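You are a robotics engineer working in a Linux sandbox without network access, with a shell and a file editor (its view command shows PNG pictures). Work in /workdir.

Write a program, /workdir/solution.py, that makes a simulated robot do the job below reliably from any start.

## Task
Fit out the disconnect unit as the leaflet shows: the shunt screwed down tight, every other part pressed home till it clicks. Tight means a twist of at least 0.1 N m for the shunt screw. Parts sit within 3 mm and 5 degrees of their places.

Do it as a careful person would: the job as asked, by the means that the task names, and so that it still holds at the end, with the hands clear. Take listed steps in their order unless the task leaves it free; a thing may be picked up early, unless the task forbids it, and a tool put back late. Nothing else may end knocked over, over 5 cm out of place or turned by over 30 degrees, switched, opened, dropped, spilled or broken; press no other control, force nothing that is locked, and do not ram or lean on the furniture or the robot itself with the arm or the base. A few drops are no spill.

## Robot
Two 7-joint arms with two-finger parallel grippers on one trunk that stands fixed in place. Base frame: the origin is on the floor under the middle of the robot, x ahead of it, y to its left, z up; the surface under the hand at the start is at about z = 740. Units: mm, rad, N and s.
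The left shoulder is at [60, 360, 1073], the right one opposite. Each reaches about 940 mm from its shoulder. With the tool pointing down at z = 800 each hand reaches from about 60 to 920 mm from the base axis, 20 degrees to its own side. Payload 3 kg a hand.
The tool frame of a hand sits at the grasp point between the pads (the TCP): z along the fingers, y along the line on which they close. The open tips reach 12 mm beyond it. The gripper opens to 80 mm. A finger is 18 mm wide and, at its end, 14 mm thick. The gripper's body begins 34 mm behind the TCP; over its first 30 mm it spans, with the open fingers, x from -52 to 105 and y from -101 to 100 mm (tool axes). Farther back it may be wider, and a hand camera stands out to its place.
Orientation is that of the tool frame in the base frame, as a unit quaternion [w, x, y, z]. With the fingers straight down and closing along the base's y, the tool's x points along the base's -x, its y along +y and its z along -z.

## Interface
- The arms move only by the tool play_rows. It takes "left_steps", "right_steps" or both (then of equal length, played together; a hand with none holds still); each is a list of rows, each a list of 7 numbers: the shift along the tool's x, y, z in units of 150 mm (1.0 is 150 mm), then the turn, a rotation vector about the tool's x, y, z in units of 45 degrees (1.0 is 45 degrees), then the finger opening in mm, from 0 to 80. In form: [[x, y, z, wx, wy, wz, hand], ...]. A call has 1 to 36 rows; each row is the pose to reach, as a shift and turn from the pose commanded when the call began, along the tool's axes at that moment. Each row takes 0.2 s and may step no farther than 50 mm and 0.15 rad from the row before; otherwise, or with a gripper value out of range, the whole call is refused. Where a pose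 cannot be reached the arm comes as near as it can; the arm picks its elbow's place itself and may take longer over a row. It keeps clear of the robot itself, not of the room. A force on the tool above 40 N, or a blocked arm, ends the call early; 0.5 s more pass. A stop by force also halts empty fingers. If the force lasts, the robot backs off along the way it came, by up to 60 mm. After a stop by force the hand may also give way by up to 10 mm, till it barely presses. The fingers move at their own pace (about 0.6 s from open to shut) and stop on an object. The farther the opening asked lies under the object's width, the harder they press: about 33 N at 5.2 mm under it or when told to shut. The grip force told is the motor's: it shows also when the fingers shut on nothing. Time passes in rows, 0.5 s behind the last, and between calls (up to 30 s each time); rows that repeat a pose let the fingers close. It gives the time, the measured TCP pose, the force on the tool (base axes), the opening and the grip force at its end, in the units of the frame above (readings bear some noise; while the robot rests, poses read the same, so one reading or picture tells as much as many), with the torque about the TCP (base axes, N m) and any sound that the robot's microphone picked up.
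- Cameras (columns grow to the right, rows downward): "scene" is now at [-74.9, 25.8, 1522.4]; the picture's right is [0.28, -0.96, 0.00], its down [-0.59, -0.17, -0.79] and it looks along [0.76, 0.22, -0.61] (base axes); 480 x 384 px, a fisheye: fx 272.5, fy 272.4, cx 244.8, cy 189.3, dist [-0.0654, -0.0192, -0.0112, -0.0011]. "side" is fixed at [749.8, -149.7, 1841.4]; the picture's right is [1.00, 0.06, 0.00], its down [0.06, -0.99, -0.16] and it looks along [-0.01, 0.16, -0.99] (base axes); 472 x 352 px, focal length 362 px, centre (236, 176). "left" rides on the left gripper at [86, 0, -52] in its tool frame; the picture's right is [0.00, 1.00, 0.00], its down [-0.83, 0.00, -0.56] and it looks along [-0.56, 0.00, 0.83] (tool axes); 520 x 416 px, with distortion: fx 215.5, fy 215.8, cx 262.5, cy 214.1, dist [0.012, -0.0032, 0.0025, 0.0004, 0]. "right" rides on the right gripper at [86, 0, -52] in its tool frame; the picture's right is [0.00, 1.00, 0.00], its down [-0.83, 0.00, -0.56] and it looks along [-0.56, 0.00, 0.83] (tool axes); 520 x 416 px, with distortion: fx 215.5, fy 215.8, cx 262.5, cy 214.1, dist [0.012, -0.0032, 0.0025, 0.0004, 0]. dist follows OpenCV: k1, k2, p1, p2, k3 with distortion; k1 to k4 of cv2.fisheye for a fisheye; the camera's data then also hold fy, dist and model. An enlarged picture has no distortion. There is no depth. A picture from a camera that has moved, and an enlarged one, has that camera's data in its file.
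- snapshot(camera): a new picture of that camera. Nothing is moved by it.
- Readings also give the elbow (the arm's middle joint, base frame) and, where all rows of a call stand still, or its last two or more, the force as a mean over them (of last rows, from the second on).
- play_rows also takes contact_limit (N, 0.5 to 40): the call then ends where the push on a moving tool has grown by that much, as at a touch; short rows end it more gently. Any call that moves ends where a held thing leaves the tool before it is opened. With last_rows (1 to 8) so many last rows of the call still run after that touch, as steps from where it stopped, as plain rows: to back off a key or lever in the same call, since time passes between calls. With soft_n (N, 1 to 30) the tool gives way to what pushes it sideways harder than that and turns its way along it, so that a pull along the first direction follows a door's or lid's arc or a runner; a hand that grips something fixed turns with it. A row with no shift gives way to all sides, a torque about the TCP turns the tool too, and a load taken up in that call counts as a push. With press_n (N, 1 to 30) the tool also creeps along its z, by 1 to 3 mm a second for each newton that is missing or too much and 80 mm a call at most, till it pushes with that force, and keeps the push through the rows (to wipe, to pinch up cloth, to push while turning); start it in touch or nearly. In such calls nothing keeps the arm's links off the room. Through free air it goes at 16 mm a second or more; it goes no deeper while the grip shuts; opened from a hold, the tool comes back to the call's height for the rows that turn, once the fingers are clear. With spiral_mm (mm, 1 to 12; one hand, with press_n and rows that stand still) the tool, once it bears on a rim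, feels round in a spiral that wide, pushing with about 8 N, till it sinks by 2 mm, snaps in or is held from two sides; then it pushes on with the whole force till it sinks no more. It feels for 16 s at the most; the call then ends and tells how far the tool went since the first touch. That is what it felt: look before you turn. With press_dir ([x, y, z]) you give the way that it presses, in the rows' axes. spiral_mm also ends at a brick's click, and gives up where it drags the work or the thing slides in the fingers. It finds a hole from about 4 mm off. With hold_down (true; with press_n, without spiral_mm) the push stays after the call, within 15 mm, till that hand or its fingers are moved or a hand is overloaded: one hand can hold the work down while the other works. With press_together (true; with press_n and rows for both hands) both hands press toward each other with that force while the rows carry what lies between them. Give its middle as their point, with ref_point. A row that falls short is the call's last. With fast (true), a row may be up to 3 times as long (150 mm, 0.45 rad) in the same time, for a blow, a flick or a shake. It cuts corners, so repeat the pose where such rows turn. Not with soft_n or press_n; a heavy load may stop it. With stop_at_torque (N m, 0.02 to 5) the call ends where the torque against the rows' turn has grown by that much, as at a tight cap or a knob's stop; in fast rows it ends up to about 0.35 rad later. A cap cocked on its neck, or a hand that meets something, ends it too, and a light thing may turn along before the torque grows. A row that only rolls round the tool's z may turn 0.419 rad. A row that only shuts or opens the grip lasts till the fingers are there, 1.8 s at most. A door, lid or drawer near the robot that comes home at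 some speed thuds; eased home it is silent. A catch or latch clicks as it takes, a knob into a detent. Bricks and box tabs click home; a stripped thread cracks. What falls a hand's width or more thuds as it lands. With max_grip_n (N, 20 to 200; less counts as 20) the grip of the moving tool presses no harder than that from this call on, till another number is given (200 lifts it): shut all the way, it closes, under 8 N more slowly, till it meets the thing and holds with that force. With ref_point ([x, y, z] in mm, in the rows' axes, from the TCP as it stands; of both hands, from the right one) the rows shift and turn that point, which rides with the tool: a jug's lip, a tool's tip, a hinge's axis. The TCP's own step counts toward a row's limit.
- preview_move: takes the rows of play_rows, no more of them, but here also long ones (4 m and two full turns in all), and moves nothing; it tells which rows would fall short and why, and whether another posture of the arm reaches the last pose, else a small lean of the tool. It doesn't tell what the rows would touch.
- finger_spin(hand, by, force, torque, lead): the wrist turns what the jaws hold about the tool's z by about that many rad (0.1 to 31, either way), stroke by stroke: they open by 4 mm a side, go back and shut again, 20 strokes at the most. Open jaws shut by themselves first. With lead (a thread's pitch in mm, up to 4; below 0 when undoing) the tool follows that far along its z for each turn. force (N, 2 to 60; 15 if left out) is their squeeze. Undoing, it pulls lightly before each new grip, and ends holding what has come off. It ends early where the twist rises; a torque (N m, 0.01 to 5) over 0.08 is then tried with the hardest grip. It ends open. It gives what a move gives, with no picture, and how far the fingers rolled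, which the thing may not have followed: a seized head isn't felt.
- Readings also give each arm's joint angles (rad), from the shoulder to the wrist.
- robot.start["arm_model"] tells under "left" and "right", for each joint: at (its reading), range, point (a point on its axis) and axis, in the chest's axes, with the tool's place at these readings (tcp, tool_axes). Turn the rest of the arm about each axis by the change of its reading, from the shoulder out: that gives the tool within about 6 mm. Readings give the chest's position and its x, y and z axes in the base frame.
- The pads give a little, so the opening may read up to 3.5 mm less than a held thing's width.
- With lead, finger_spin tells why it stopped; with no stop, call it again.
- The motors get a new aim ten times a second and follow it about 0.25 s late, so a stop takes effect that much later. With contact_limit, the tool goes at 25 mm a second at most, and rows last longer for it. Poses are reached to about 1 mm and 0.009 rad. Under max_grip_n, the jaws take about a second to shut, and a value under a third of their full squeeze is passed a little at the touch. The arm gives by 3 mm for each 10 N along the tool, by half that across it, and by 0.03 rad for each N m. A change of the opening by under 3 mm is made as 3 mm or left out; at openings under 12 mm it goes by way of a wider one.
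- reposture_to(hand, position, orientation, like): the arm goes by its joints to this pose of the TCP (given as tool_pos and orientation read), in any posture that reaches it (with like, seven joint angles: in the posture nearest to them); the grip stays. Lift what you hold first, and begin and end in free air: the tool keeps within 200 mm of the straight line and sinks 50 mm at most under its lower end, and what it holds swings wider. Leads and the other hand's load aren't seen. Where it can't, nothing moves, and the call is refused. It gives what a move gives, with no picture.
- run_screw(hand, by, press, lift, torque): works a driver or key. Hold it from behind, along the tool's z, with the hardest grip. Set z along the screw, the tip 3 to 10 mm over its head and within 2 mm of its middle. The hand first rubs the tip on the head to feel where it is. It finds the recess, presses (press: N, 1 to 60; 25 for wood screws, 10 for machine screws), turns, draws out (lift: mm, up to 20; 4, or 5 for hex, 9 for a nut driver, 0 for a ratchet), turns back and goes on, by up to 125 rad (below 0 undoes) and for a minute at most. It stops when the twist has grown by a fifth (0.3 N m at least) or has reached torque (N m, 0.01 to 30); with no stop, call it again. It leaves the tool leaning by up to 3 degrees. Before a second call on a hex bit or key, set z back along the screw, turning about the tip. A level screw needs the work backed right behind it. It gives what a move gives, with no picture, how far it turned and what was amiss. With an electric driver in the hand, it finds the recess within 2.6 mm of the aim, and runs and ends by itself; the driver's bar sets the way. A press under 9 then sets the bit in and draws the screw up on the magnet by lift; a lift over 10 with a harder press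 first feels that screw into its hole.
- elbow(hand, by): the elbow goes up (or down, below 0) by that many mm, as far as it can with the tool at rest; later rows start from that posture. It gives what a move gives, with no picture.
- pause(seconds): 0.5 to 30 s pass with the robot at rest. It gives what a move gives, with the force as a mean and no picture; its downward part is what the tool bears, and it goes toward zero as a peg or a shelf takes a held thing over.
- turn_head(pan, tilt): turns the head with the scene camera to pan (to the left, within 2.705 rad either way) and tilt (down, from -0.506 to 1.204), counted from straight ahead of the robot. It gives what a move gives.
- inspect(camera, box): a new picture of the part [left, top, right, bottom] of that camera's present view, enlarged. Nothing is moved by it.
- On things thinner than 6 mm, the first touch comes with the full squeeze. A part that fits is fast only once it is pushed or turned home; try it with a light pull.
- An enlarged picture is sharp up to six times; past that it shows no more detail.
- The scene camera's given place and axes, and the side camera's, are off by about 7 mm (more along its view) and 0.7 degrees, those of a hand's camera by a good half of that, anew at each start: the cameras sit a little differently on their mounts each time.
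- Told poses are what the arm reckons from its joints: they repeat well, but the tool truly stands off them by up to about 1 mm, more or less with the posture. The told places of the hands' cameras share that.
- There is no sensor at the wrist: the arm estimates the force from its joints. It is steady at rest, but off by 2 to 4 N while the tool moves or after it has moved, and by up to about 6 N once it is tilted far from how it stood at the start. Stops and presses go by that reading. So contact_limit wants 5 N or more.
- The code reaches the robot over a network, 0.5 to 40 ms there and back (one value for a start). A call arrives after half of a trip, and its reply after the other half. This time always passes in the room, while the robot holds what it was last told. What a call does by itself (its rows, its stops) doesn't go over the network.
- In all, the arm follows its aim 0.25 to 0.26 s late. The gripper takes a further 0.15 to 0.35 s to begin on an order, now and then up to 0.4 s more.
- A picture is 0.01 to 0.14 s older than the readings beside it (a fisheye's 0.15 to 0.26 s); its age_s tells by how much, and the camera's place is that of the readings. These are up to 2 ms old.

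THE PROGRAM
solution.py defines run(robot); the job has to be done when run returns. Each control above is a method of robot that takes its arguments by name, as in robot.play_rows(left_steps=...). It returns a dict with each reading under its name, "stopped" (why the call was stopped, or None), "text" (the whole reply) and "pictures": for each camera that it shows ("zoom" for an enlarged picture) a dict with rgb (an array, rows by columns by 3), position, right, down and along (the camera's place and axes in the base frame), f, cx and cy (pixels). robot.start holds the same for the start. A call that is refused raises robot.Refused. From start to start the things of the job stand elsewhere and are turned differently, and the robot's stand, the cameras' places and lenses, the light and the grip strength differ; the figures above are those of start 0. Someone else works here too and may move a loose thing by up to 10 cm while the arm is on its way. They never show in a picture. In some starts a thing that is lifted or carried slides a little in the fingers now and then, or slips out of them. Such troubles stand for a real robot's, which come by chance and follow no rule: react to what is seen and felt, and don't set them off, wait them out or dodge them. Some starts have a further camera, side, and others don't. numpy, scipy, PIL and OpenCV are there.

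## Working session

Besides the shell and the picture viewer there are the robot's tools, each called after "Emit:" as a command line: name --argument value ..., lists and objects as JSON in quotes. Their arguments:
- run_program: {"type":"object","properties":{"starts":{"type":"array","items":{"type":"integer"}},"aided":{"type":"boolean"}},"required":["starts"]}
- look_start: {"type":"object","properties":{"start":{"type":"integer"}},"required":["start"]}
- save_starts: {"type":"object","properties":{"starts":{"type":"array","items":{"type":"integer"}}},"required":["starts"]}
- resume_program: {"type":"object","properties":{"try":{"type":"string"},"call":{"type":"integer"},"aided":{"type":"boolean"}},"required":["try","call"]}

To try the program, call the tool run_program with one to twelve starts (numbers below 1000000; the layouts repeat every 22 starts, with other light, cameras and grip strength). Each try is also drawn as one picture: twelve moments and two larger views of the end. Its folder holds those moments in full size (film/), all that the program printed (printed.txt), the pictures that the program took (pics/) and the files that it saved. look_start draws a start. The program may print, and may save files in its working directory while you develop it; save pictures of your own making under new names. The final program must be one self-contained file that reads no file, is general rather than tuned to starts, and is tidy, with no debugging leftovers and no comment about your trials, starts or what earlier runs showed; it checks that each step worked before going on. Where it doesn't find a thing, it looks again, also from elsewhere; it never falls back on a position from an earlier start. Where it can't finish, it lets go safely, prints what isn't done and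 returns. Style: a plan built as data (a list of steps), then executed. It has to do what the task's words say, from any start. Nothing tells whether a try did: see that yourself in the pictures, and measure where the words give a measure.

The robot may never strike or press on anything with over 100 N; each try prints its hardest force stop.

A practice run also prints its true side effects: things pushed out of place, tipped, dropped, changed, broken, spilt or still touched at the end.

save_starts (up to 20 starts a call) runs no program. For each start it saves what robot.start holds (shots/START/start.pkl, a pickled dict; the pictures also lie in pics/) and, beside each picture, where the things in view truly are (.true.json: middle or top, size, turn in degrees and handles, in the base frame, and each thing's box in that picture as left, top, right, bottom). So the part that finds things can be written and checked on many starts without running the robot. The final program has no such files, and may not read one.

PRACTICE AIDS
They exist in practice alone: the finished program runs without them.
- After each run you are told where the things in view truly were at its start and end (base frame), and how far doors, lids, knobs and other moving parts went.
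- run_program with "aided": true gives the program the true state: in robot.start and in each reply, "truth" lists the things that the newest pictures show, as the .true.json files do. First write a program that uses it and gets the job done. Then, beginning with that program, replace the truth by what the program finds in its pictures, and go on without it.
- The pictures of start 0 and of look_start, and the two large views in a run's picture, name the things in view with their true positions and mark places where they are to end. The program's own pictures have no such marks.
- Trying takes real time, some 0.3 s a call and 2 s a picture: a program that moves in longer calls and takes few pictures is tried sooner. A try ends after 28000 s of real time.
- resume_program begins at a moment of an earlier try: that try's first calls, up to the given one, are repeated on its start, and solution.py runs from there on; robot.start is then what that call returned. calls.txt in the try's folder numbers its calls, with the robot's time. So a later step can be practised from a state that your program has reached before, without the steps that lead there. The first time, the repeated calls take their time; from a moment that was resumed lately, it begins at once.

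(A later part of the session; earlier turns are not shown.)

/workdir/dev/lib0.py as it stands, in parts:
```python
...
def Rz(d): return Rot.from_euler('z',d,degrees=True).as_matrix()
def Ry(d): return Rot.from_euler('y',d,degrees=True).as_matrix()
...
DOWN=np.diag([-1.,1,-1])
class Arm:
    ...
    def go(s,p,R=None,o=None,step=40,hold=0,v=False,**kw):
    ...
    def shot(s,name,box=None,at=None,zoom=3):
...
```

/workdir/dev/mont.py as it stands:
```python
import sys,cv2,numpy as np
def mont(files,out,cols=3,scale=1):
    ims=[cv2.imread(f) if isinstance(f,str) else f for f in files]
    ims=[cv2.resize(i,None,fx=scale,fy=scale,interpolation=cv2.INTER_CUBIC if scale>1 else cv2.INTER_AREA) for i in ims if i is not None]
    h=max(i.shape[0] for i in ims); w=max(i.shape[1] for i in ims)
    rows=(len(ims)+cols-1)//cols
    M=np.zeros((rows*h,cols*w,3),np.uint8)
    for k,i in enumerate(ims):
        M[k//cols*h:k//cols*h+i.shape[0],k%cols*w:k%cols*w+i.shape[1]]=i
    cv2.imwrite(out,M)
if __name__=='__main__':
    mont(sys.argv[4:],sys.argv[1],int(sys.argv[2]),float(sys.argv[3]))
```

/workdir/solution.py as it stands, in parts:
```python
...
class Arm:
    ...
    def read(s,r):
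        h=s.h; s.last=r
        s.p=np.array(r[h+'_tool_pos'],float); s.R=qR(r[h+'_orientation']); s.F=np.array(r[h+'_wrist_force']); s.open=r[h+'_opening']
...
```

View /workdir/view/m1.png

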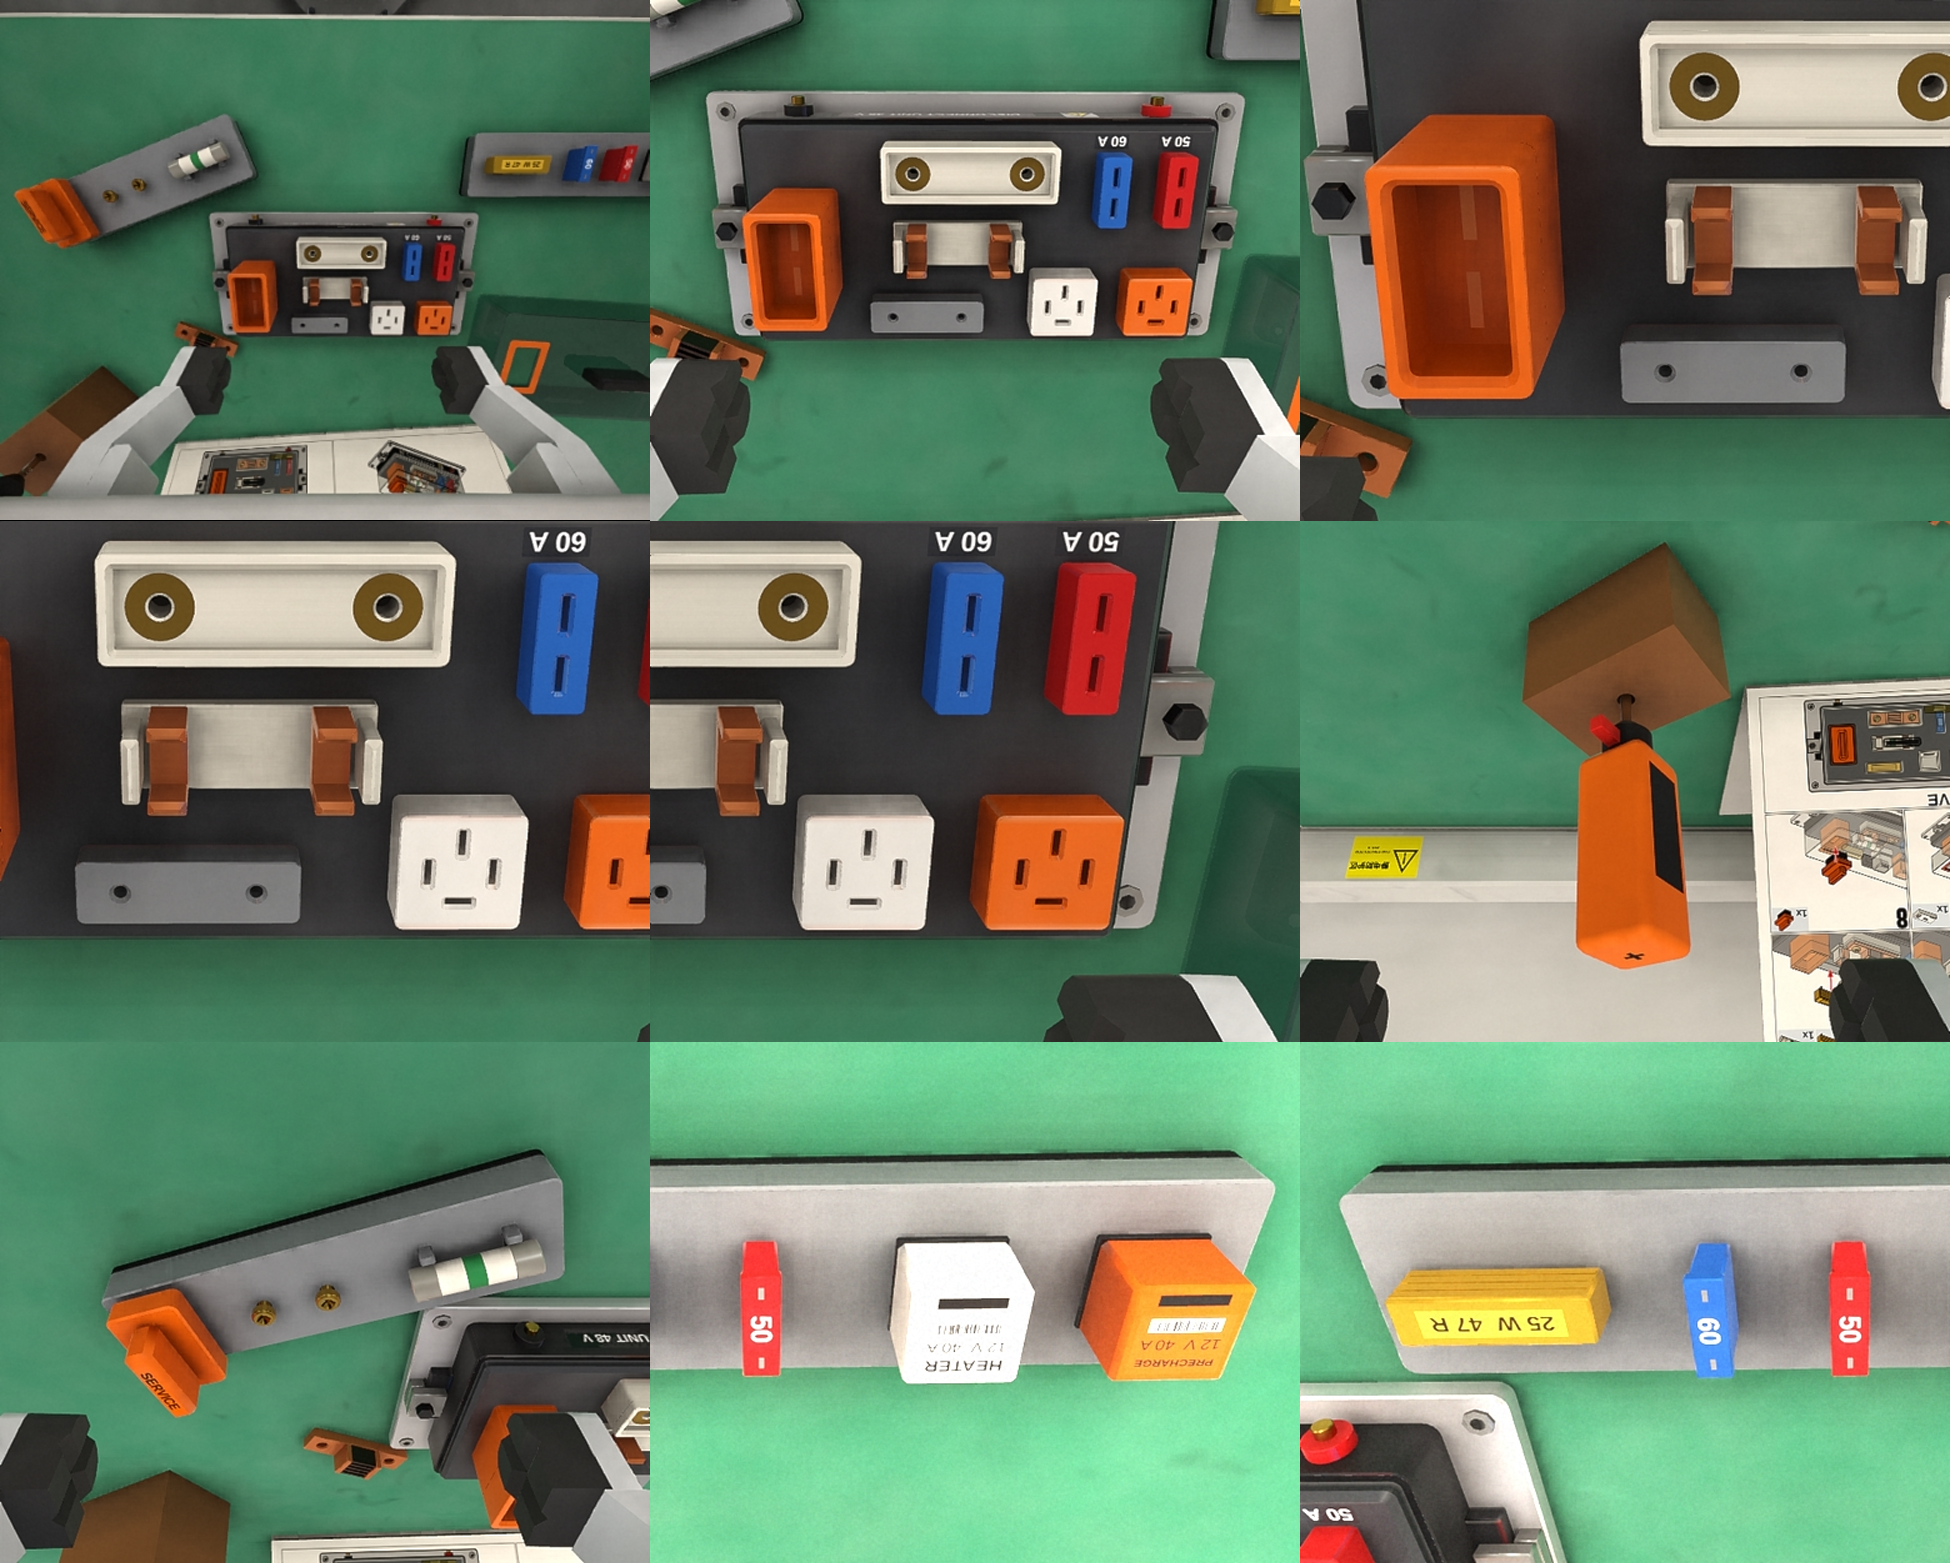

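```bash
cd /workdir; R=runs/004_start1; python3 dev/mont.py view/m1.png 2 1.3 $R/l0.png $R/l4.png $R/l3.png $R/c1.png
cat > dev/lay.py <<'E'
import json,glob,pickle,numpy as np,cv2
from mont import mont
def proj(p,X):
    q=(X-p['position'])@np.array([p['right'],p['down'],p['along']]).T
    x=q[...,0]/q[...,2]; y=q[...,1]/q[...,2]
    if p.get('model')=='fisheye':
        r=np.hypot(x,y)+1e-12; t=np.arctan(r); k=p['dist']; s=t*(1+k[0]*t**2+k[1]*t**4+k[2]*t**6+k[3]*t**8)/r; x,y=x*s,y*s
    elif 'dist' in p:
        k1,k2,p1,p2,k3=p['dist']; r=x*x+y*y; s=1+k1*r+k2*r*r+k3*r**3
        x,y=x*s+2*p1*x*y+p2*(r+2*x*x),y*s+p1*(r+2*y*y)+2*p2*x*y
    return p['f']*x+p['cx'],p.get('fy',p['f'])*y+p['cy']
if __name__=='__main__':
  for s in range(24):
    d=pickle.load(open(f'shots/{s}/start.pkl','rb'))
    th={}
    for f in glob.glob(f'shots/{s}/pics/*.true.json'):
        for t in json.load(open(f))['things']: th[t['name']]=t
    out=[]
    for cam in ['left','right']:
        p=d['pictures'][cam]
        xs,ys=np.meshgrid(np.arange(650,950,1.),np.arange(-130,130,1.),indexing='ij')
        u,v=proj(p,np.stack([xs,ys,0*xs+790],-1))
        im=cv2.remap(p['rgb'],u.astype('f4'),v.astype('f4'),cv2.INTER_LINEAR).astype(float)
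        m=((im[...,2]>1.6*im[...,0])&(im[...,2]>1.2*im[...,1])&(im[...,2]>70)).astype('u1')
        n,l,st,c=cv2.connectedComponentsWithStats(m)
        out.append([(round(c[i][1]+650),round(c[i][0]-130)) for i in range(1,n) if st[i,4]>100])
    def g(n,sy):
        t=th.get(n)
        if not t: return 'none'
        c=t['centre']; return '%s(%d,%d,%d|%d)'%(n[:5],c[0],c[1],t['yaw'],np.hypot(c[0]-60,c[1]-sy))
    print(s,'blue',out[0] or out[1],g('copper shunt',-360),g('electric cross screwdriver',-360),g('clear cover',360),g('fuse holder',-360),g('relay holder',360),'side' in d['pictures'],th['fuse holder']['foot_top_z'][0])
E
python3 dev/lay.py
```

```text
0 blue [(743, 9)] coppe(782,-310,-106|723) elect(849,-435,-97|792) clear(848,281,-99|791) fuse (658,-283,-65|602) relay(698,259,-92|645) True 740.0
1 blue [(741, 20)] coppe(848,-209,-114|802) elect(943,-366,-54|883) clear(858,218,-93|810) fuse (673,-239,-70|624) relay(655,192,-90|618) True 740.0
2 blue [(738, 19)] coppe(886,-204,-103|840) elect(851,-426,-84|793) clear(832,270,-91|777) fuse (643,-297,-74|586) relay(676,255,-74|624) True 740.0
3 blue [(735, 16)] coppe(902,-275,-111|846) elect(859,-423,-54|801) clear(888,248,-88|835) fuse (748,-362,-92|688) relay(657,280,-65|602) True 740.0
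4 blue [(741, 11)] coppe(887,-227,-101|837) elect(912,-335,-91|852) clear(851,300,-88|793) fuse (767,-332,-86|707) relay(694,240,-94|645) True 740.0
5 blue [(737, 10)] coppe(808,-282,-95|752) elect(957,-360,-91|897) clear(794,302,-77|736) fuse (676,-355,-99|616) relay(641,272,-93|587) True 740.0
6 blue [(737, 10)] coppe(850,-256,-92|796) elect(935,-354,-94|875) clear(849,289,-81|792) fuse (682,-349,-95|622) relay(654,152,-122|629) True 740.0
7 blue [(737, 28)] coppe(899,-178,-75|858) elect(873,-377,-97|813) clear(843,243,-80|791) fuse (658,-235,-64|610) relay(710,272,-86|655) True 740.0
8 blue [(736, 13)] coppe(869,-256,-60|815) elect(846,-372,-106|786) clear(850,296,-97|792) fuse (634,-314,-112|575) relay(707,262,-89|654) True 740.0
9 blue [(736, 13)] coppe(886,-268,-90|831) elect(851,-399,-111|791) clear(888,263,-94|833) fuse (647,-282,-53|592) relay(688,234,-107|640) True 740.0
10 blue [(742, 14)] coppe(795,-303,-111|737) none clear(787,316,-83|728) fuse (631,-255,-58|580) relay(647,147,-97|624) True 740.0
11 blue [(733, 18)] coppe(838,-255,-93|785) none clear(833,232,-91|783) fuse (677,-348,-101|617) relay(661,237,-77|613) True 740.0
12 blue [(740, 9)] coppe(897,-273,-70|841) elect(854,-410,-114|795) clear(796,235,-79|746) fuse (638,-287,-77|582) relay(648,164,-101|619) True 740.0
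13 blue [(734, 15)] coppe(873,-256,-100|819) elect(880,-417,-60|821) clear(864,301,-87|806) fuse (659,-272,-87|605) relay(644,251,-58|594) True 740.0
14 blue [(734, 19)] coppe(858,-259,-65|804) none clear(869,265,-102|814) fuse (628,-330,-69|568) relay(627,266,-85|574) True 740.0
15 blue [(732, 4)] coppe(846,-297,-69|788) elect(867,-431,-90|810) clear(946,270,-57|890) fuse (762,-356,-81|702) relay(760,236,-95|710) True 740.0
16 blue [(662, 103), (738, 18)] coppe(798,-258,-89|745) elect(868,-404,-110|809) clear(892,269,-80|836) fuse (650,-227,-57|604) relay(676,130,-110|657) True 740.0
17 blue [(733, 14)] coppe(895,-136,-105|864) elect(898,-388,-104|838) clear(836,276,-84|780) fuse (660,-351,-117|600) relay(665,266,-79|612) True 740.0
18 blue [(741, 16)] coppe(885,-200,-106|840) elect(963,-377,-73|903) clear(853,294,-87|795) fuse (644,-312,-94|585) relay(678,163,-107|648) True 740.0
19 blue [(731, 16)] coppe(776,-255,-93|723) elect(853,-372,-95|793) clear(887,295,-121|829) fuse (635,-204,-85|595) relay(687,211,-109|644) True 740.0
20 blue [(738, 9)] coppe(853,-299,-94|795) elect(865,-426,-89|807) clear(898,288,-81|841) fuse (715,-322,-103|656) relay(695,214,-125|651) True 740.0Traceback (most recent call last):
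  File "/workdir/dev/lay.py", line 31, in <module>
    print(s,'blue',out[0] or out[1],g('copper shunt',-360),g('electric cross screwdriver',-360),g('clear cover',360),g('fuse holder',-360),g('relay holder',360),'side' in d['pictures'],th['fuse holder']['foot_top_z'][0])
                                                                                                                                                                                         ~~^^^^^^^^^^^^^^^
KeyError: 'fuse holder'
```

View /workdir/view/m1.png

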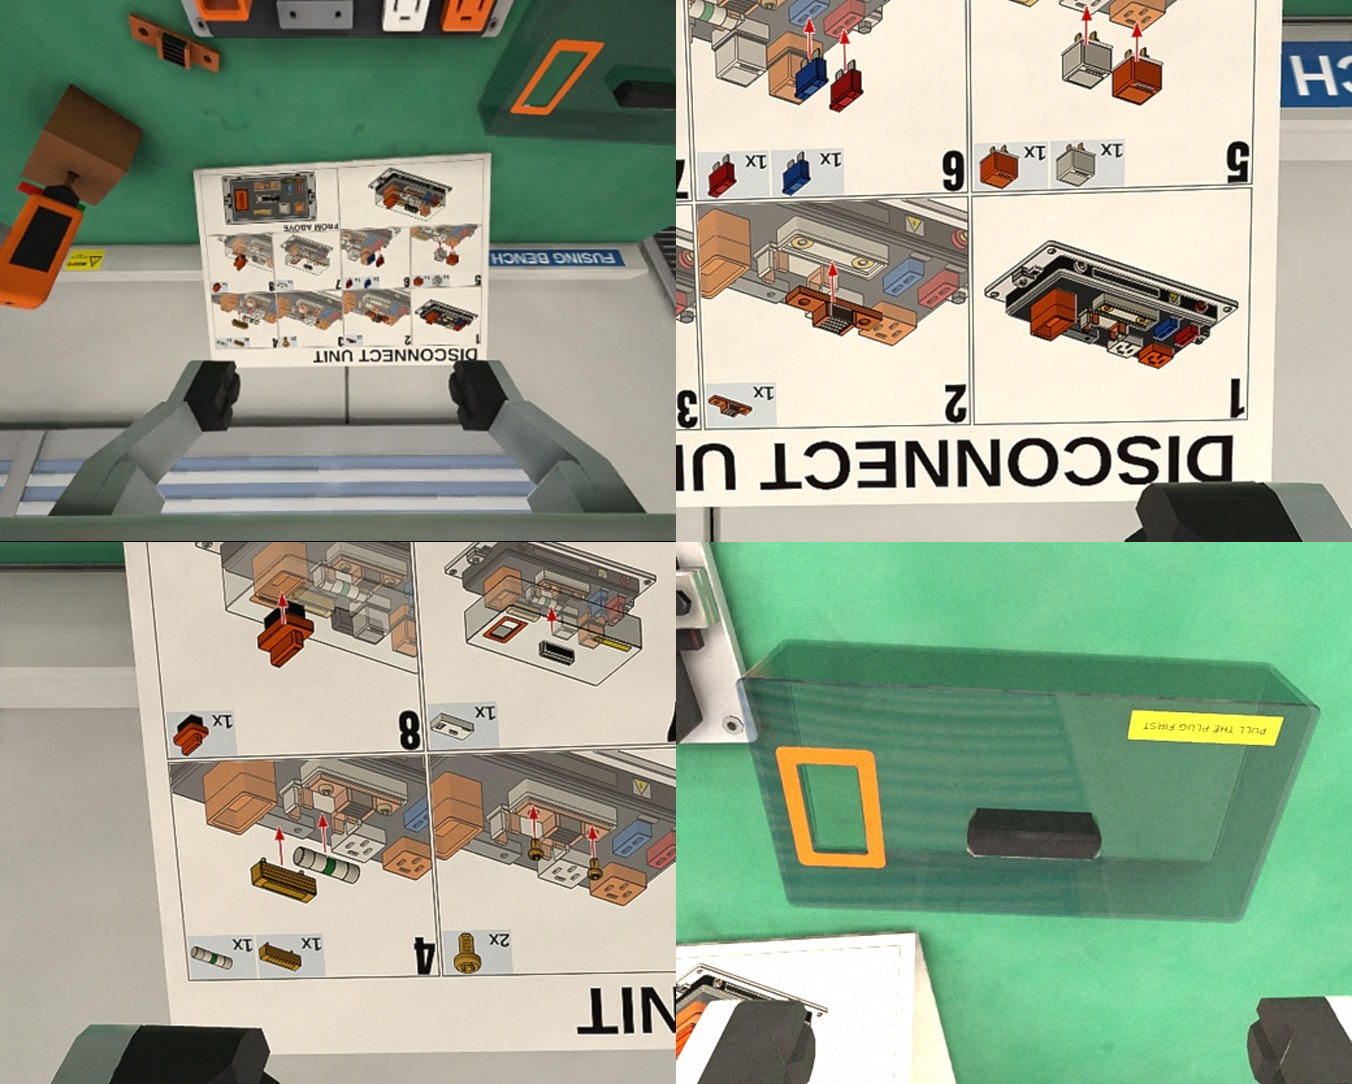

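```bash
cd /workdir
cat >> dev/lib0.py <<'E'
def rotv(a,t):
    K=np.array([[0,-a[2],a[1]],[a[2],0,-a[0]],[-a[1],a[0],0]]); return np.eye(3)+np.sin(t)*K+(1-np.cos(t))*K@K
def wrist_dist(p,R,sy):
    c=np.array(p)-207*R[:,2]-np.array([60,sy,1073.]); a=c@R[:,2]; return np.hypot(a,np.sqrt(c@c-a*a)-88)
def lean(yaw,tilt): return Rz(yaw)@DOWN@Ry(tilt)
def _far(s,p,R,o=None):
    for k in range(3):
        w=Rot.from_matrix(s.cR.T@R).magnitude()
        s.go(p,R,o)
        if np.linalg.norm(s.p-p)>4: print('SHORT',s.last['text'][-300:]); s.cp,s.cR=s.p.copy(),s.R.copy()
        return
def _view2(s,at,dist,yaw,tilt,o=None):
    R=lean(yaw,tilt); cam=np.array(at,float)-dist*(R@[-.5613,0,.8276]); p=cam-R@[86,0,-52.]
    print('wrist',wrist_dist(p,R,360 if s.h=='left' else -360)); _far(s,p,R,o)
Arm.far=_far; Arm.view2=_view2
E
cat dev/lib0.py > solution.py; cat >> solution.py <<'E'
def run(robot):
    L=Arm(robot,'left'); A=Arm(robot,'right')
    U=np.array([762,-45,785.])
    def set_(n,z4=True):
        A.shot(n+'a',at=U,zoom=2)
        if z4:
            for k,dy in enumerate([-75,0,70]): A.shot(n+'bcd'[k],at=U+[0,dy,0],zoom=4)
    A.view2(U,250,0,0); set_('u0')
    A.view2(U,250,-50,0); set_('u1')
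    A.view2(U,260,0,15); set_('u2')
    A.view2(U,250,50,0); set_('u3')
    A.view2(U,250,95,-10); set_('u4')
    A.view2(U,250,150,-20); set_('u5')
    A.view2(U,250,180,-34); set_('u6')
    A.view2(U,250,200,-15); set_('u7')
    F=np.array([673,-239,770.])
    def setf(n):
        A.shot(n+'a',at=F,zoom=2)
        for k,X in enumerate([[653,-181,771],[678,-253,770],[699,-311,780]]): A.shot(n+'bcd'[k],at=X,zoom=5)
    A.view2(F,220,200,0); setf('f0')
    A.view2(F,220,180,-34); setf('f1')
    A.view2(F,220,100,0); setf('f2')
    A.view2(F,220,20,10); setf('f3')
    S=[848,-209,750]; D=[943,-366,900]
    A.view2(S,260,20,5); A.shot('s0',at=S,zoom=6); A.shot('d0',at=D,zoom=2)
    A.view2(S,260,-40,5); A.shot('s1',at=S,zoom=6)
    A.view2(D,280,0,20); A.shot('d1',at=D,zoom=2);A.shot('d1b',at=[943,-366,835],zoom=5)
    A.view2(D,280,-30,20); A.shot('d2',at=D,zoom=2)
    A.view2(D,280,40,15); A.shot('d3',at=D,zoom=2)
    A.far([700,-300,1050],lean(110,0))
    A.view2(S,260,180,-34); A.shot('s2',at=S,zoom=6)
    A.view2(S,260,130,-20); A.shot('s3',at=S,zoom=6)
    A.far([620,-420,1000],lean(180,-20))
    for o in [80,50,20,0]:
        A.go(A.cp,o=o,hold=5); A.shot('g%d'%o,box=[130,208,390,416])
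    H=np.array([655,192,770.])
    def seth(n):
        L.shot(n+'a',at=H,zoom=1.8)
        for k,X in enumerate([[655,104,765],[655,175,770],[655,265,775]]): L.shot(n+'bcd'[k],at=X,zoom=5)
    C=[858,218,800]
    L.view2(H,220,0,5); seth('h0')
    L.view2(C,280,0,5); L.shot('c0',at=C,zoom=2); L.shot('c0b',at=C,zoom=6)
    L.view2(C,280,-50,5); L.shot('c1',at=C,zoom=2); L.shot('c1b',at=C,zoom=6)
    L.view2(H,220,-90,0); seth('h1')
    L.view2(H,220,-180,0); seth('h2')
    L.view2(H,220,-180,-34); seth('h3')
    L.view2(C,280,-180,-34); L.shot('c2',at=C,zoom=2); L.shot('c2b',at=C,zoom=6)
    L.view2(U,260,-190,-34); L.shot('v0',at=U,zoom=2)
    L.view2(U,260,-120,-15); L.shot('v1',at=U,zoom=2)
    L.view2(U,260,-50,0); L.shot('v2',at=U,zoom=2)
    L.view2(U,260,0,10); L.shot('v3',at=U,zoom=2)
    L.view2(U,260,30,10); L.shot('v4',at=U,zoom=2)
E
```

```text
(no output)
```

Emit:
run_program --starts '[1]'

```text
start 1: the program crashed; ended at 61 s after 114 calls; force stops 0; side effects: none; picture: runs/005_start1/film.png
truly, at the start (base frame, mm): copper shunt middle [848.0, -209.0, 750.0], turned -114.0 degrees; shunt screw middle [673.0, -239.0, 762.0], turned -70.0 degrees; shunt screw middle [684.0, -267.0, 762.0], turned -70.0 degrees; cartridge fuse middle [653.0, -181.0, 771.0], turned -70.0 degrees; precharge resistor middle [655.0, 104.0, 761.0], turned -90.0 degrees; precharge relay middle [654.0, 290.0, 765.0], turned -90.0 degrees; heater relay middle [655.0, 240.0, 765.0], turned -90.0 degrees; large blade fuse middle [655.0, 192.0, 763.0], turned -90.0 degrees; large blade fuse middle [655.0, 158.0, 763.0], turned -90.0 degrees; clear cover middle [858.0, 218.0, 776.0], turned -93.0 degrees; service plug middle [699.0, -311.0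, 771.0], turned -70.0 degrees; relay holder middle [655.0, 192.0, 749.0], turned -90.0 degrees; fuse holder middle [673.0, -239.0, 755.0], turned -70.0 degrees; electric cross screwdriver middle [943.0, -366.0, 899.0], turned -54.0 degrees; way bar (green end pushed in: it drives in; red: o middle [939.0, -368.0, 848.0], slid to 5.0 (shut -5.0, open 5.0)
truly, at the end (base frame, mm): copper shunt middle [848.0, -209.0, 750.0], turned -114.0 degrees; shunt screw middle [673.0, -239.0, 762.0], turned -70.0 degrees; shunt screw middle [684.0, -267.0, 762.0], turned -70.0 degrees; cartridge fuse middle [653.0, -181.0, 771.0], turned -70.0 degrees; precharge resistor middle [655.0, 104.0, 761.0], turned -90.0 degrees; precharge relay middle [654.0, 290.0, 765.0], turned -90.0 degrees; heater relay middle [655.0, 240.0, 765.0], turned -90.0 degrees; large blade fuse middle [655.0, 192.0, 763.0], turned -90.0 degrees; large blade fuse middle [655.0, 158.0, 763.0], turned -90.0 degrees; clear cover middle [858.0, 218.0, 776.0], turned -93.0 degrees; service plug middle [699.0, -311.0, 771.0], turned -70.0 degrees; relay holder middle [655.0, 192.0, 749.0], turned -90.0 degrees; fuse holder middle [673.0, -239.0, 755.0], turned -70.0 degrees; electric cross screwdriver middle [943.0, -366.0, 899.0], turned -54.0 degrees; tool block middle [944.0, -365.0, 775.0], turned -54.0 degrees; leaflet middle [1086.0, -53.0, 873.0], turned -86.0 degrees
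truly, parts that move: way bar (green end pushed in: it drives in; red: o slides from -5 (shut) to 5 (open) mm: 5 at the start, 5 to 5 on the way, 5 at the end; electric cross screwdriver shaft turns from 0 (shut) to 360 (open) degrees: -0 at the start, -0 to -0 on the way, -0 at the end
7, 520, 3) 1078.3 267.6 571.5 None 0.4s
wrist 567.4415602340997
left t 58.3 aim [692.49 192.   900.07] err [-0.39 -0.3  -0.17] [ 0.    0.   -0.11] F [ 0.   1.5 -0.2] o 80.0 None []
h2a [117, 98, 406, 329] (417, 520, 3) 389.5 262.0 210.4 None 0.5s
h2b [294, 169, 398, 252] (417, 520, 3) 1083.4 -158.3 226.8 None 0.5s
h2c [226, 172, 330, 255] (417, 520, 3) 1078.3 182.6 211.8 None 0.6s
h2d [136, 175, 240, 258] (417, 520, 3) 1080.0 632.4 197.1 None 0.4s
wrist 758.112316828213
left t 60.2 aim [758.81 192.   856.87] err [-14.01   0.2    7.83] [-0.07 -6.71 -0.22] F [-0.6  1.6 -0.1] o 80.0 None []
SHORT oint angles: [-0.393, 0.34, 0.335, 1.775, -0.133, 1.4, -3.152]
right_elbow: [235.1, -403.1, 1345.1]
left joints allow a turn about the tool's z of: [0.873, -5.061]
chest position: [0.0, 0.2, 1073.2]
chest axes: [[1.0, -0.0001, 0.0], [0.0001, 1.0, 0.0], [0.0, 0.0, 1.0]]
head pan, tilt: [0.026, 0.654]
h3a [118, 100, 406, 331] (417, 520, 3) 390.8 261.0 206.9 None 0.7s
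h3b [297, 169, 401, 252] (417, 520, 3) 1083.4 -173.3 226.8 None 0.5s
h3c [227, 174, 331, 257] (417, 520, 3) 1078.3 177.6 201.9 None 0.4s
h3d [136, 178, 240, 261] (417, 520, 3) 1080.0 632.4 182.2 None 0.4s
wrist 1010.9502900358705
left t 61.2 aim [1017.5   218.    909.21] err [-272.2   -25.3   -43.71] [-0.14 -6.82 -0.08] F [-2.   1.6  0.2] o 80.0 None []
SHORT right_joint angles: [-0.393, 0.34, 0.335, 1.775, -0.133, 1.4, -3.154]
right_elbow: [236.0, -403.0, 1345.2]
left joints allow a turn about the tool's z of: [0.698, -5.061]
chest position: [0.0, 0.2, 1073.2]
chest axes: [[1.0, 0.0, 0.0], [0.0, 1.0, 0.0], [0.0, 0.0, 1.0]]
head pan, tilt: [0.026, 0.654]
Traceback (most recent call last):
  File "solution.py", line 107, in run
    L.view2(C,280,-180,-34); L.shot('c2',at=C,zoom=2); L.shot('c2b',at=C,zoom=6)
                             ~~~~~~^^^^^^^^^^^^^^^^^^
  File "solution.py", line 35, in shot
    r=s.r.snapshot(camera=s.h) if box is None else s.r.inspect(camera=s.h,box=box)
                                                   ~~~~~~~~~~~^^^^^^^^^^^^^^^^^^^^
Refused: -308 is not a number from 0 to 416
```

```bash
cd /workdir; grep -E "^(wrist|right t|left t)" runs/005_start1/printed.txt | cut -c1-130 | head -40
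python3 - <<'E'
s=open('solution.py').read()
i=s.index('def run(robot)')
h,b=s[:i],s[i:]
import re
b=re.sub(r'(view2\([A-Z],\d+,-?\d+,)(-?\d+)\)',lambda m:m.group(1)+str(-int(m.group(2)))+')',b)
b=b.replace('lean(180,-20)','lean(180,20)').replace('U,260,0,-15','U,260,0,10')
open('solution.py','w').write(h+b)
E
tail -45 solution.py | grep view2 | cut -c1-60 | head -8
```

```text
wrist 636.5182544921008
right t 2.6 aim [707.67 -45.   939.9 ] err [-0.07  0.2   0.1 ] [-0.23  0.11  0.  ] F [-1.9  0.7  1.7] o 80.0 None []
wrist 672.4926106984591
right t 4.6 aim [727.08  -3.38 939.9 ] err [ 0.22 -0.02 -0.4 ] [-0.01  0.26 -0.05] F [-1.5  0.1  1.7] o 80.0 None []
wrist 726.4655436515849
right t 6.6 aim [746.34 -45.   958.13] err [-1.84  3.5  -1.83] [-0.4  -1.43 -4.8 ] F [-1.9 -0.9  0.2] o 80.0 None []
wrist 637.2265744610645
right t 9.1 aim [727.08 -86.62 939.9 ] err [-1.38  0.02 -0.2 ] [-0.15  0.06  0.05] F [-1.2  0.3  0.7] o 80.0 None []
wrist 653.903470808845
right t 10.9 aim [ 769.01 -125.09  928.11] err [-1.41  0.59  0.69] [-0.1   0.04  0.05] F [-2.4  0.3  1.6] o 80.0 None []
wrist 799.6949609257941
right t 12.5 aim [852.09 -97.01 911.98] err [-44.89 -14.79   8.22] [ -4.61  -2.9  -28.99] F [-0.6 -0.7  1.4] o 80.0 None []
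wrist 926.172222315635
right t 13.3 aim [893.66 -45.   883.04] err [-86.36 -66.9   37.56] [-11.14 -16.98 -58.26] F [-0.6 -0.8  1.7] o 80.0 None []
wrist 833.2030982009478
right t 14.1 aim [848.98 -13.34 920.56] err [-42.58 -98.66  -0.36] [ -1.5    0.02 -78.54] F [-1.2  1.4  0.9] o 80.0 None []
wrist 574.9048716348761
right t 16.8 aim [ 708.23 -226.18  900.07] err [-0.43  0.78  0.73] [-0.32 -0.17  0.04] F [-1.4 -0.8  1.7] o 80.0 None []
wrist 768.0376464147889
right t 18.3 aim [ 776.81 -239.    856.87] err [-17.71   2.5   11.33] [ 1.27 -8.56  4.53] F [-1.9 -1.4  1.3] o 80.0 None []
wrist 538.2689396936081
right t 21.2 aim [ 679.51 -275.92  900.07] err [ 0.49 -0.58  0.03] [ 0.38  0.28 -0.02] F [-1.6  0.2  0. ] o 80.0 None []
wrist 561.7832064805278
right t 24.1 aim [ 659.53 -243.9   904.61] err [-0.53  0.6  -0.71] [ 0.13 -0.07 -0.12] F [-1.1 -0.5 -0.8] o 80.0 None []
wrist 690.0665659864067
right t 25.5 aim [ 805.26 -224.56  917.78] err [ 0.14  0.36 -0.08] [ 0.3   0.64 -0.08] F [-0.5  0.2  0.5] o 80.0 None []
wrist 699.6372603754687
right t 27.7 aim [ 813.15 -179.76  917.78] err [-0.15  0.76 -0.48] [0.16 0.06 0.08] F [-0.2 -0.4  0.4] o 80.0 None []
wrist 899.6792181842561
right t 28.9 aim [ 937.6  -366.   1093.23] err [-110.2   162.8  -154.93] [ -4.58 -12.5  -34.72] F [-0.8  1.6 -0.9] o 80.0 None []
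wrist 889.7703450685487
right t 29.7 aim [ 938.32 -363.3  1093.23] err [-110.82  159.4  -153.63] [ -7.43 -10.64  -4.98] F [-0.9  2.2 -1.3] o 80.0 None []
wrist 854.2045190957045
right t 30.5 aim [ 925.98 -380.28 1092.02] err [ -98.48  174.88 -151.02] [ -0.15  -8.7  -73.94] F [-1.4  1.8  0.8] o 80.0 None []
right t 34.8 aim [ 700. -300. 1050.] err [-0.6 -0.2  0.3] [-0.12  0.23  0.04] F [-0.4  1.3  1.5] o 80.0 None []
wrist 982.2635790743667
right t 36.4 aim [ 988.94 -209.    851.76] err [-181.74  -56.8   124.14] [-13.   -18.36 -42.92] F [0.  0.5 0.8] o 80.0 None []
wrist 820.0723331792335
right t 37.2 aim [ 920.08 -294.9   882.84] err [-113.28   27.8    92.36] [-8.84 -1.35  6.  ] F [-2.4  0.7  0.1] o 80.0 None []
right t 39.7 aim [ 620. -420. 1000.] err [-0.5  0.2  0. ] [-0.09  0.15  0.13] F [-3.8 -0.1  1.4] o 80.0 None []
    A.view2(U,250,0,0); set_('u0')
    A.view2(U,250,-50,0); set_('u1')
    A.view2(U,260,0,10); set_('u2')
    A.view2(U,250,50,0); set_('u3')
    A.view2(U,250,95,10); set_('u4')
    A.view2(U,250,150,20); set_('u5')
    A.view2(U,250,180,34); set_('u6')
    A.view2(U,250,200,15); set_('u7')
```

Emit:
run_program --starts '[1]' --aided true

```text
start 1: the program ran to its end; ended at 80 s after 125 calls; force stops 0; side effects: none; picture: runs/006_start1/film.png
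truly, at the start (base frame, mm): copper shunt middle [848.0, -209.0, 750.0], turned -114.0 degrees; shunt screw middle [673.0, -239.0, 762.0], turned -70.0 degrees; shunt screw middle [684.0, -267.0, 762.0], turned -70.0 degrees; cartridge fuse middle [653.0, -181.0, 771.0], turned -70.0 degrees; precharge resistor middle [655.0, 104.0, 761.0], turned -90.0 degrees; precharge relay middle [654.0, 290.0, 765.0], turned -90.0 degrees; heater relay middle [655.0, 240.0, 765.0], turned -90.0 degrees; large blade fuse middle [655.0, 192.0, 763.0], turned -90.0 degrees; large blade fuse middle [655.0, 158.0, 763.0], turned -90.0 degrees; clear cover middle [858.0, 218.0, 776.0], turned -93.0 degrees; service plug middle [699.0, -311.0, 771.0], turned -70.0 degrees; relay holder middle [655.0, 192.0, 749.0], turned -90.0 degrees; fuse holder middle [673.0, -239.0, 755.0], turned -70.0 degrees; electric cross screwdriver middle [943.0, -366.0, 899.0], turned -54.0 degrees; way bar (green end pushed in: it drives in; red: o middle [939.0, -368.0, 848.0], slid to 5.0 (shut -5.0, open 5.0)
truly, at the end (base frame, mm): copper shunt middle [848.0, -209.0, 750.0], turned -114.0 degrees; shunt screw middle [673.0, -239.0, 762.0], turned -70.0 degrees; shunt screw middle [684.0, -267.0, 762.0], turned -70.0 degrees; cartridge fuse middle [653.0, -181.0, 771.0], turned -70.0 degrees; precharge resistor middle [655.0, 104.0, 761.0], turned -90.0 degrees; precharge relay middle [654.0, 290.0, 765.0], turned -90.0 degrees; heater relay middle [655.0, 240.0, 765.0], turned -90.0 degrees; large blade fuse middle [655.0, 192.0, 763.0], turned -90.0 degrees; large blade fuse middle [655.0, 158.0, 763.0], turned -90.0 degrees; clear cover middle [858.0, 218.0, 776.0], turned -93.0 degrees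; service plug middle [699.0, -311.0, 771.0], turned -70.0 degrees; fuse holder middle [673.0, -239.0, 755.0], turned -70.0 degrees; relay holder middle [655.0, 192.0, 749.0], turned -90.0 degrees; electric cross screwdriver middle [943.0, -366.0, 899.0], turned -54.0 degrees; tool block middle [944.0, -365.0, 775.0], turned -54.0 degrees; leaflet middle [1086.0, -53.0, 873.0], turned -86.0 degrees
truly, parts that move: way bar (green end pushed in: it drives in; red: o slides from -5 (shut) to 5 (open) mm: 5 at the start, 5 to 5 on the way, 5 at the end; electric cross screwdriver shaft turns from 0 (shut) to 360 (open) degrees: -0 at the start, -0 to -0 on the way, -0 at the end
 [209, 101, 313, 184] (417, 520, 3) 1078.3 267.6 566.5 None 0.4s
wrist 567.4415602340997
left t 65.5 aim [692.49 192.   900.07] err [-0.09 -0.    0.03] [ 0.11  0.   -0.11] F [-0.4  0.6  0.7] o 80.0 None []
h2a [117, 98, 406, 329] (417, 520, 3) 389.5 262.0 210.4 None 0.5s
h2b [294, 169, 398, 252] (417, 520, 3) 1083.4 -158.3 226.8 None 0.5s
h2c [226, 172, 330, 255] (417, 520, 3) 1078.3 182.6 211.8 None 0.4s
h2d [137, 175, 241, 258] (417, 520, 3) 1080.0 627.4 197.1 None 0.4s
wrist 396.6451652501162
left t 67.3 aim [613.34 192.   898.8 ] err [-0.14  0.   -0.3 ] [ 0.21  0.03 -0.3 ] F [-1.4  0.2 -0.6] o 80.0 None []
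h3a [117, 98, 406, 329] (417, 520, 3) 389.5 262.0 210.4 None 0.5s
h3b [294, 171, 398, 254] (417, 520, 3) 1083.4 -158.3 216.9 None 0.4s
h3c [226, 172, 330, 255] (417, 520, 3) 1078.3 182.6 211.8 None 0.4s
h3d [137, 172, 241, 255] (417, 520, 3) 1080.0 627.4 212.1 None 0.4s
wrist 583.9438358577837
left t 69.2 aim [816.5 218.  988.8] err [-0.6  0.5 -1. ] [ 0.18  0.39 -0.19] F [-2.   0.3  0.3] o 80.0 None []
c2 [132, 108, 392, 316] (417, 520, 3) 432.6 261.1 213.5 None 0.7s
c2b [219, 177, 306, 247] (417, 520, 3) 1286.6 259.9 221.4 None 0.5s
wrist 589.1799407528075
left t 71.1 aim [721.08 -37.78 953.8 ] err [-0.18 -0.22 -0.7 ] [ 0.3  -0.1   0.38] F [-1.7  1.  -0.3] o 80.0 None []
v0 [132, 109, 392, 317] (417, 520, 3) 432.6 261.1 211.4 None 0.5s
wrist 728.4003249514216
left t 73.7 aim [769.83 -31.44 958.13] err [-3.83  1.44 -1.73] [ 0.53 -0.92 -3.26] F [-0.8  1.5 -0.6] o 80.0 None []
SHORT gles: [-0.588, 0.014, 0.48, 2.372, 0.08, 0.414, -3.318]
right_elbow: [145.9, -370.8, 1388.0]
left joints allow a turn about the tool's z of: [2.094, -3.665]
chest position: [0.1, 0.1, 1073.2]
chest axes: [[1.0, 0.0, -0.0001], [0.0, 1.0, 0.0001], [0.0001, -0.0001, 1.0]]
head pan, tilt: [0.026, 0.654]
v1 [134, 111, 394, 319] (417, 520, 3) 432.6 257.1 207.5 None 0.5s
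wrist 671.4597112306719
left t 76.3 aim [723.47   0.92 948.18] err [-0.57 -0.22  0.62] [-0.1   0.05 -0.05] F [ 0.5 -0.2 -0.7] o 80.0 None []
v2 [132, 109, 392, 317] (417, 520, 3) 432.6 261.1 211.4 None 0.7s
wrist 621.5503995087348
left t 78.2 aim [674.64 -45.   935.29] err [-0.04  0.1   0.51] [-0.22  0.02 -0.13] F [ 0.2  1.3 -0.1] o 80.0 None []
v3 [132, 109, 392, 317] (417, 520, 3) 432.6 261.1 211.4 None 0.5s
wrist 671.2448756280628
left t 79.5 aim [686.34 -88.68 935.29] err [-1.24 -0.42  0.91] [-0.14  0.22  0.14] F [-0.4  0.4 -0.1] o 80.0 None []
v4 [131, 110, 391, 318] (417, 520, 3) 432.6 263.0 209.4 None 0.5s
```

```bash
cd /workdir; R=runs/006_start1; grep -E "^(wrist|right t|left t)" $R/printed.txt | cut -c1-110 | awk 'NR>0' | grep -E "err" | awk '{print}' | cut -c1-100 | head -24; python3 dev/mont.py view/m1.png 4 0.95 $R/u{1,3,4,5,6,7}a.png $R/f{0,1,2,3}a.png $R/s{0,1,2,3}.png $R/d{1,3}.png
```

```text
right t 2.5 aim [707.67 -45.   939.9 ] err [0.23 0.6  0.5 ] [-0.23  0.11 -0.11] F [-1.7  0.7  1.6] o
right t 4.7 aim [727.08  -3.38 939.9 ] err [ 0.22 -0.32  0.5 ] [ 0.    0.   -0.16] F [-0.8 -0.4  1.7
right t 6.8 aim [731.31 -45.   956.11] err [-0.41  0.    0.29] [ 0.11  0.1  -0.01] F [-2.7 -2.1  0.3
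right t 8.9 aim [727.08 -86.62 939.9 ] err [-0.18  0.02  1.  ] [ 0.2  -0.16  0.31] F [-0.7  0.6  2.1
right t 10.7 aim [764.32 -71.5  946.98] err [ 0.18 -0.1  -0.38] [-0.17  0.37  0.26] F [-1.2 -0.9  1.
right t 12.7 aim [760.33 -44.03 949.14] err [-0.03  0.23 -0.54] [-0.16  0.01  0.18] F [0.  0.1 0.5] 
right t 14.4 aim [720.42 -45.   943.8 ] err [-0.32 -0.1  -0.4 ] [0.08 0.03 0.14] F [-0.8 -0.8  2.2] 
right t 15.9 aim [773.64 -40.76 948.68] err [-0.34  0.36 -0.08] [0.09 0.32 0.11] F [-1.5  0.5  1.6] 
right t 17.7 aim [ 708.23 -226.18  900.07] err [-0.93  0.28 -0.27] [ 0.02 -0.11 -0.08] F [-1.6  1.1 
right t 19.6 aim [ 631.34 -239.    898.8 ] err [-0.04  0.4   0.5 ] [0.22 0.17 0.07] F [-1.6  0.5  0.
right t 22.6 aim [ 679.51 -275.92  900.07] err [-0.01 -0.18 -0.47] [-0.01  0.16 -0.02] F [-0.2  1.2 
right t 25.4 aim [ 617.09 -259.35  891.59] err [ 0.11 -0.05  0.21] [-0.02  0.09 -0.11] F [ 0.8 -1.3 
right t 27.8 aim [ 778.53 -234.29  907.33] err [ 0.77 -0.31  0.87] [-0.11  0.21  0.05] F [-1.5  0.1 
right t 30.0 aim [ 791.37 -161.48  907.33] err [-0.07 -0.52  0.57] [ 0.04  0.1  -0.28] F [-1.8 -0.1 
right t 32.8 aim [ 814.66 -366.   1044.55] err [ 0.04  0.9  -0.35] [0.   0.08 0.  ] F [-0.7  1.2  1.
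right t 34.2 aim [ 831.85 -301.83 1044.55] err [ 0.15 -0.47  0.65] [ 0.18  0.03 -0.33] F [-1.8 -1.2 
right t 36.7 aim [ 854.71 -440.09 1055.19] err [-0.01  0.29 -0.39] [-0.15 -0.09 -0.16] F [-1.5 -0.7 
right t 39.8 aim [ 700. -300. 1050.] err [0.5 0.1 0. ] [-0.07 -0.09 -0.21] F [-0.6  1.   1.5] o 80.0
right t 43.1 aim [ 806.44 -209.    918.8 ] err [ 0.56 -0.6   0.8 ] [-0.   -0.08  0.  ] F [-0.1  1.1 
right t 45.0 aim [ 848.33 -209.39  923.84] err [-0.13 -0.41  0.26] [-0.03  0.03 -0.27] F [-1.6 -1.3 
right t 47.2 aim [ 620. -420. 1000.] err [-0.6  0.3  0. ] [ 0.21 -0.15  0.15] F [-0.4  1.1  1.6] o 8
right t 48.9 aim [ 620. -420. 1000.] err [-0.5  0.   0.5] [0.11 0.08 0.02] F [-1.2 -0.5  1.5] o 80.0
right t 51.0 aim [ 620. -420. 1000.] err [-0.5  0.   0.6] [ 0.13  0.08 -0.09] F [-1.2 -0.4  1.5] o 5
right t 53.2 aim [ 620. -420. 1000.] err [-0.5  0.   0.5] [ 0.13  0.08 -0.09] F [-1.2 -0.4  1.5] o 2
```

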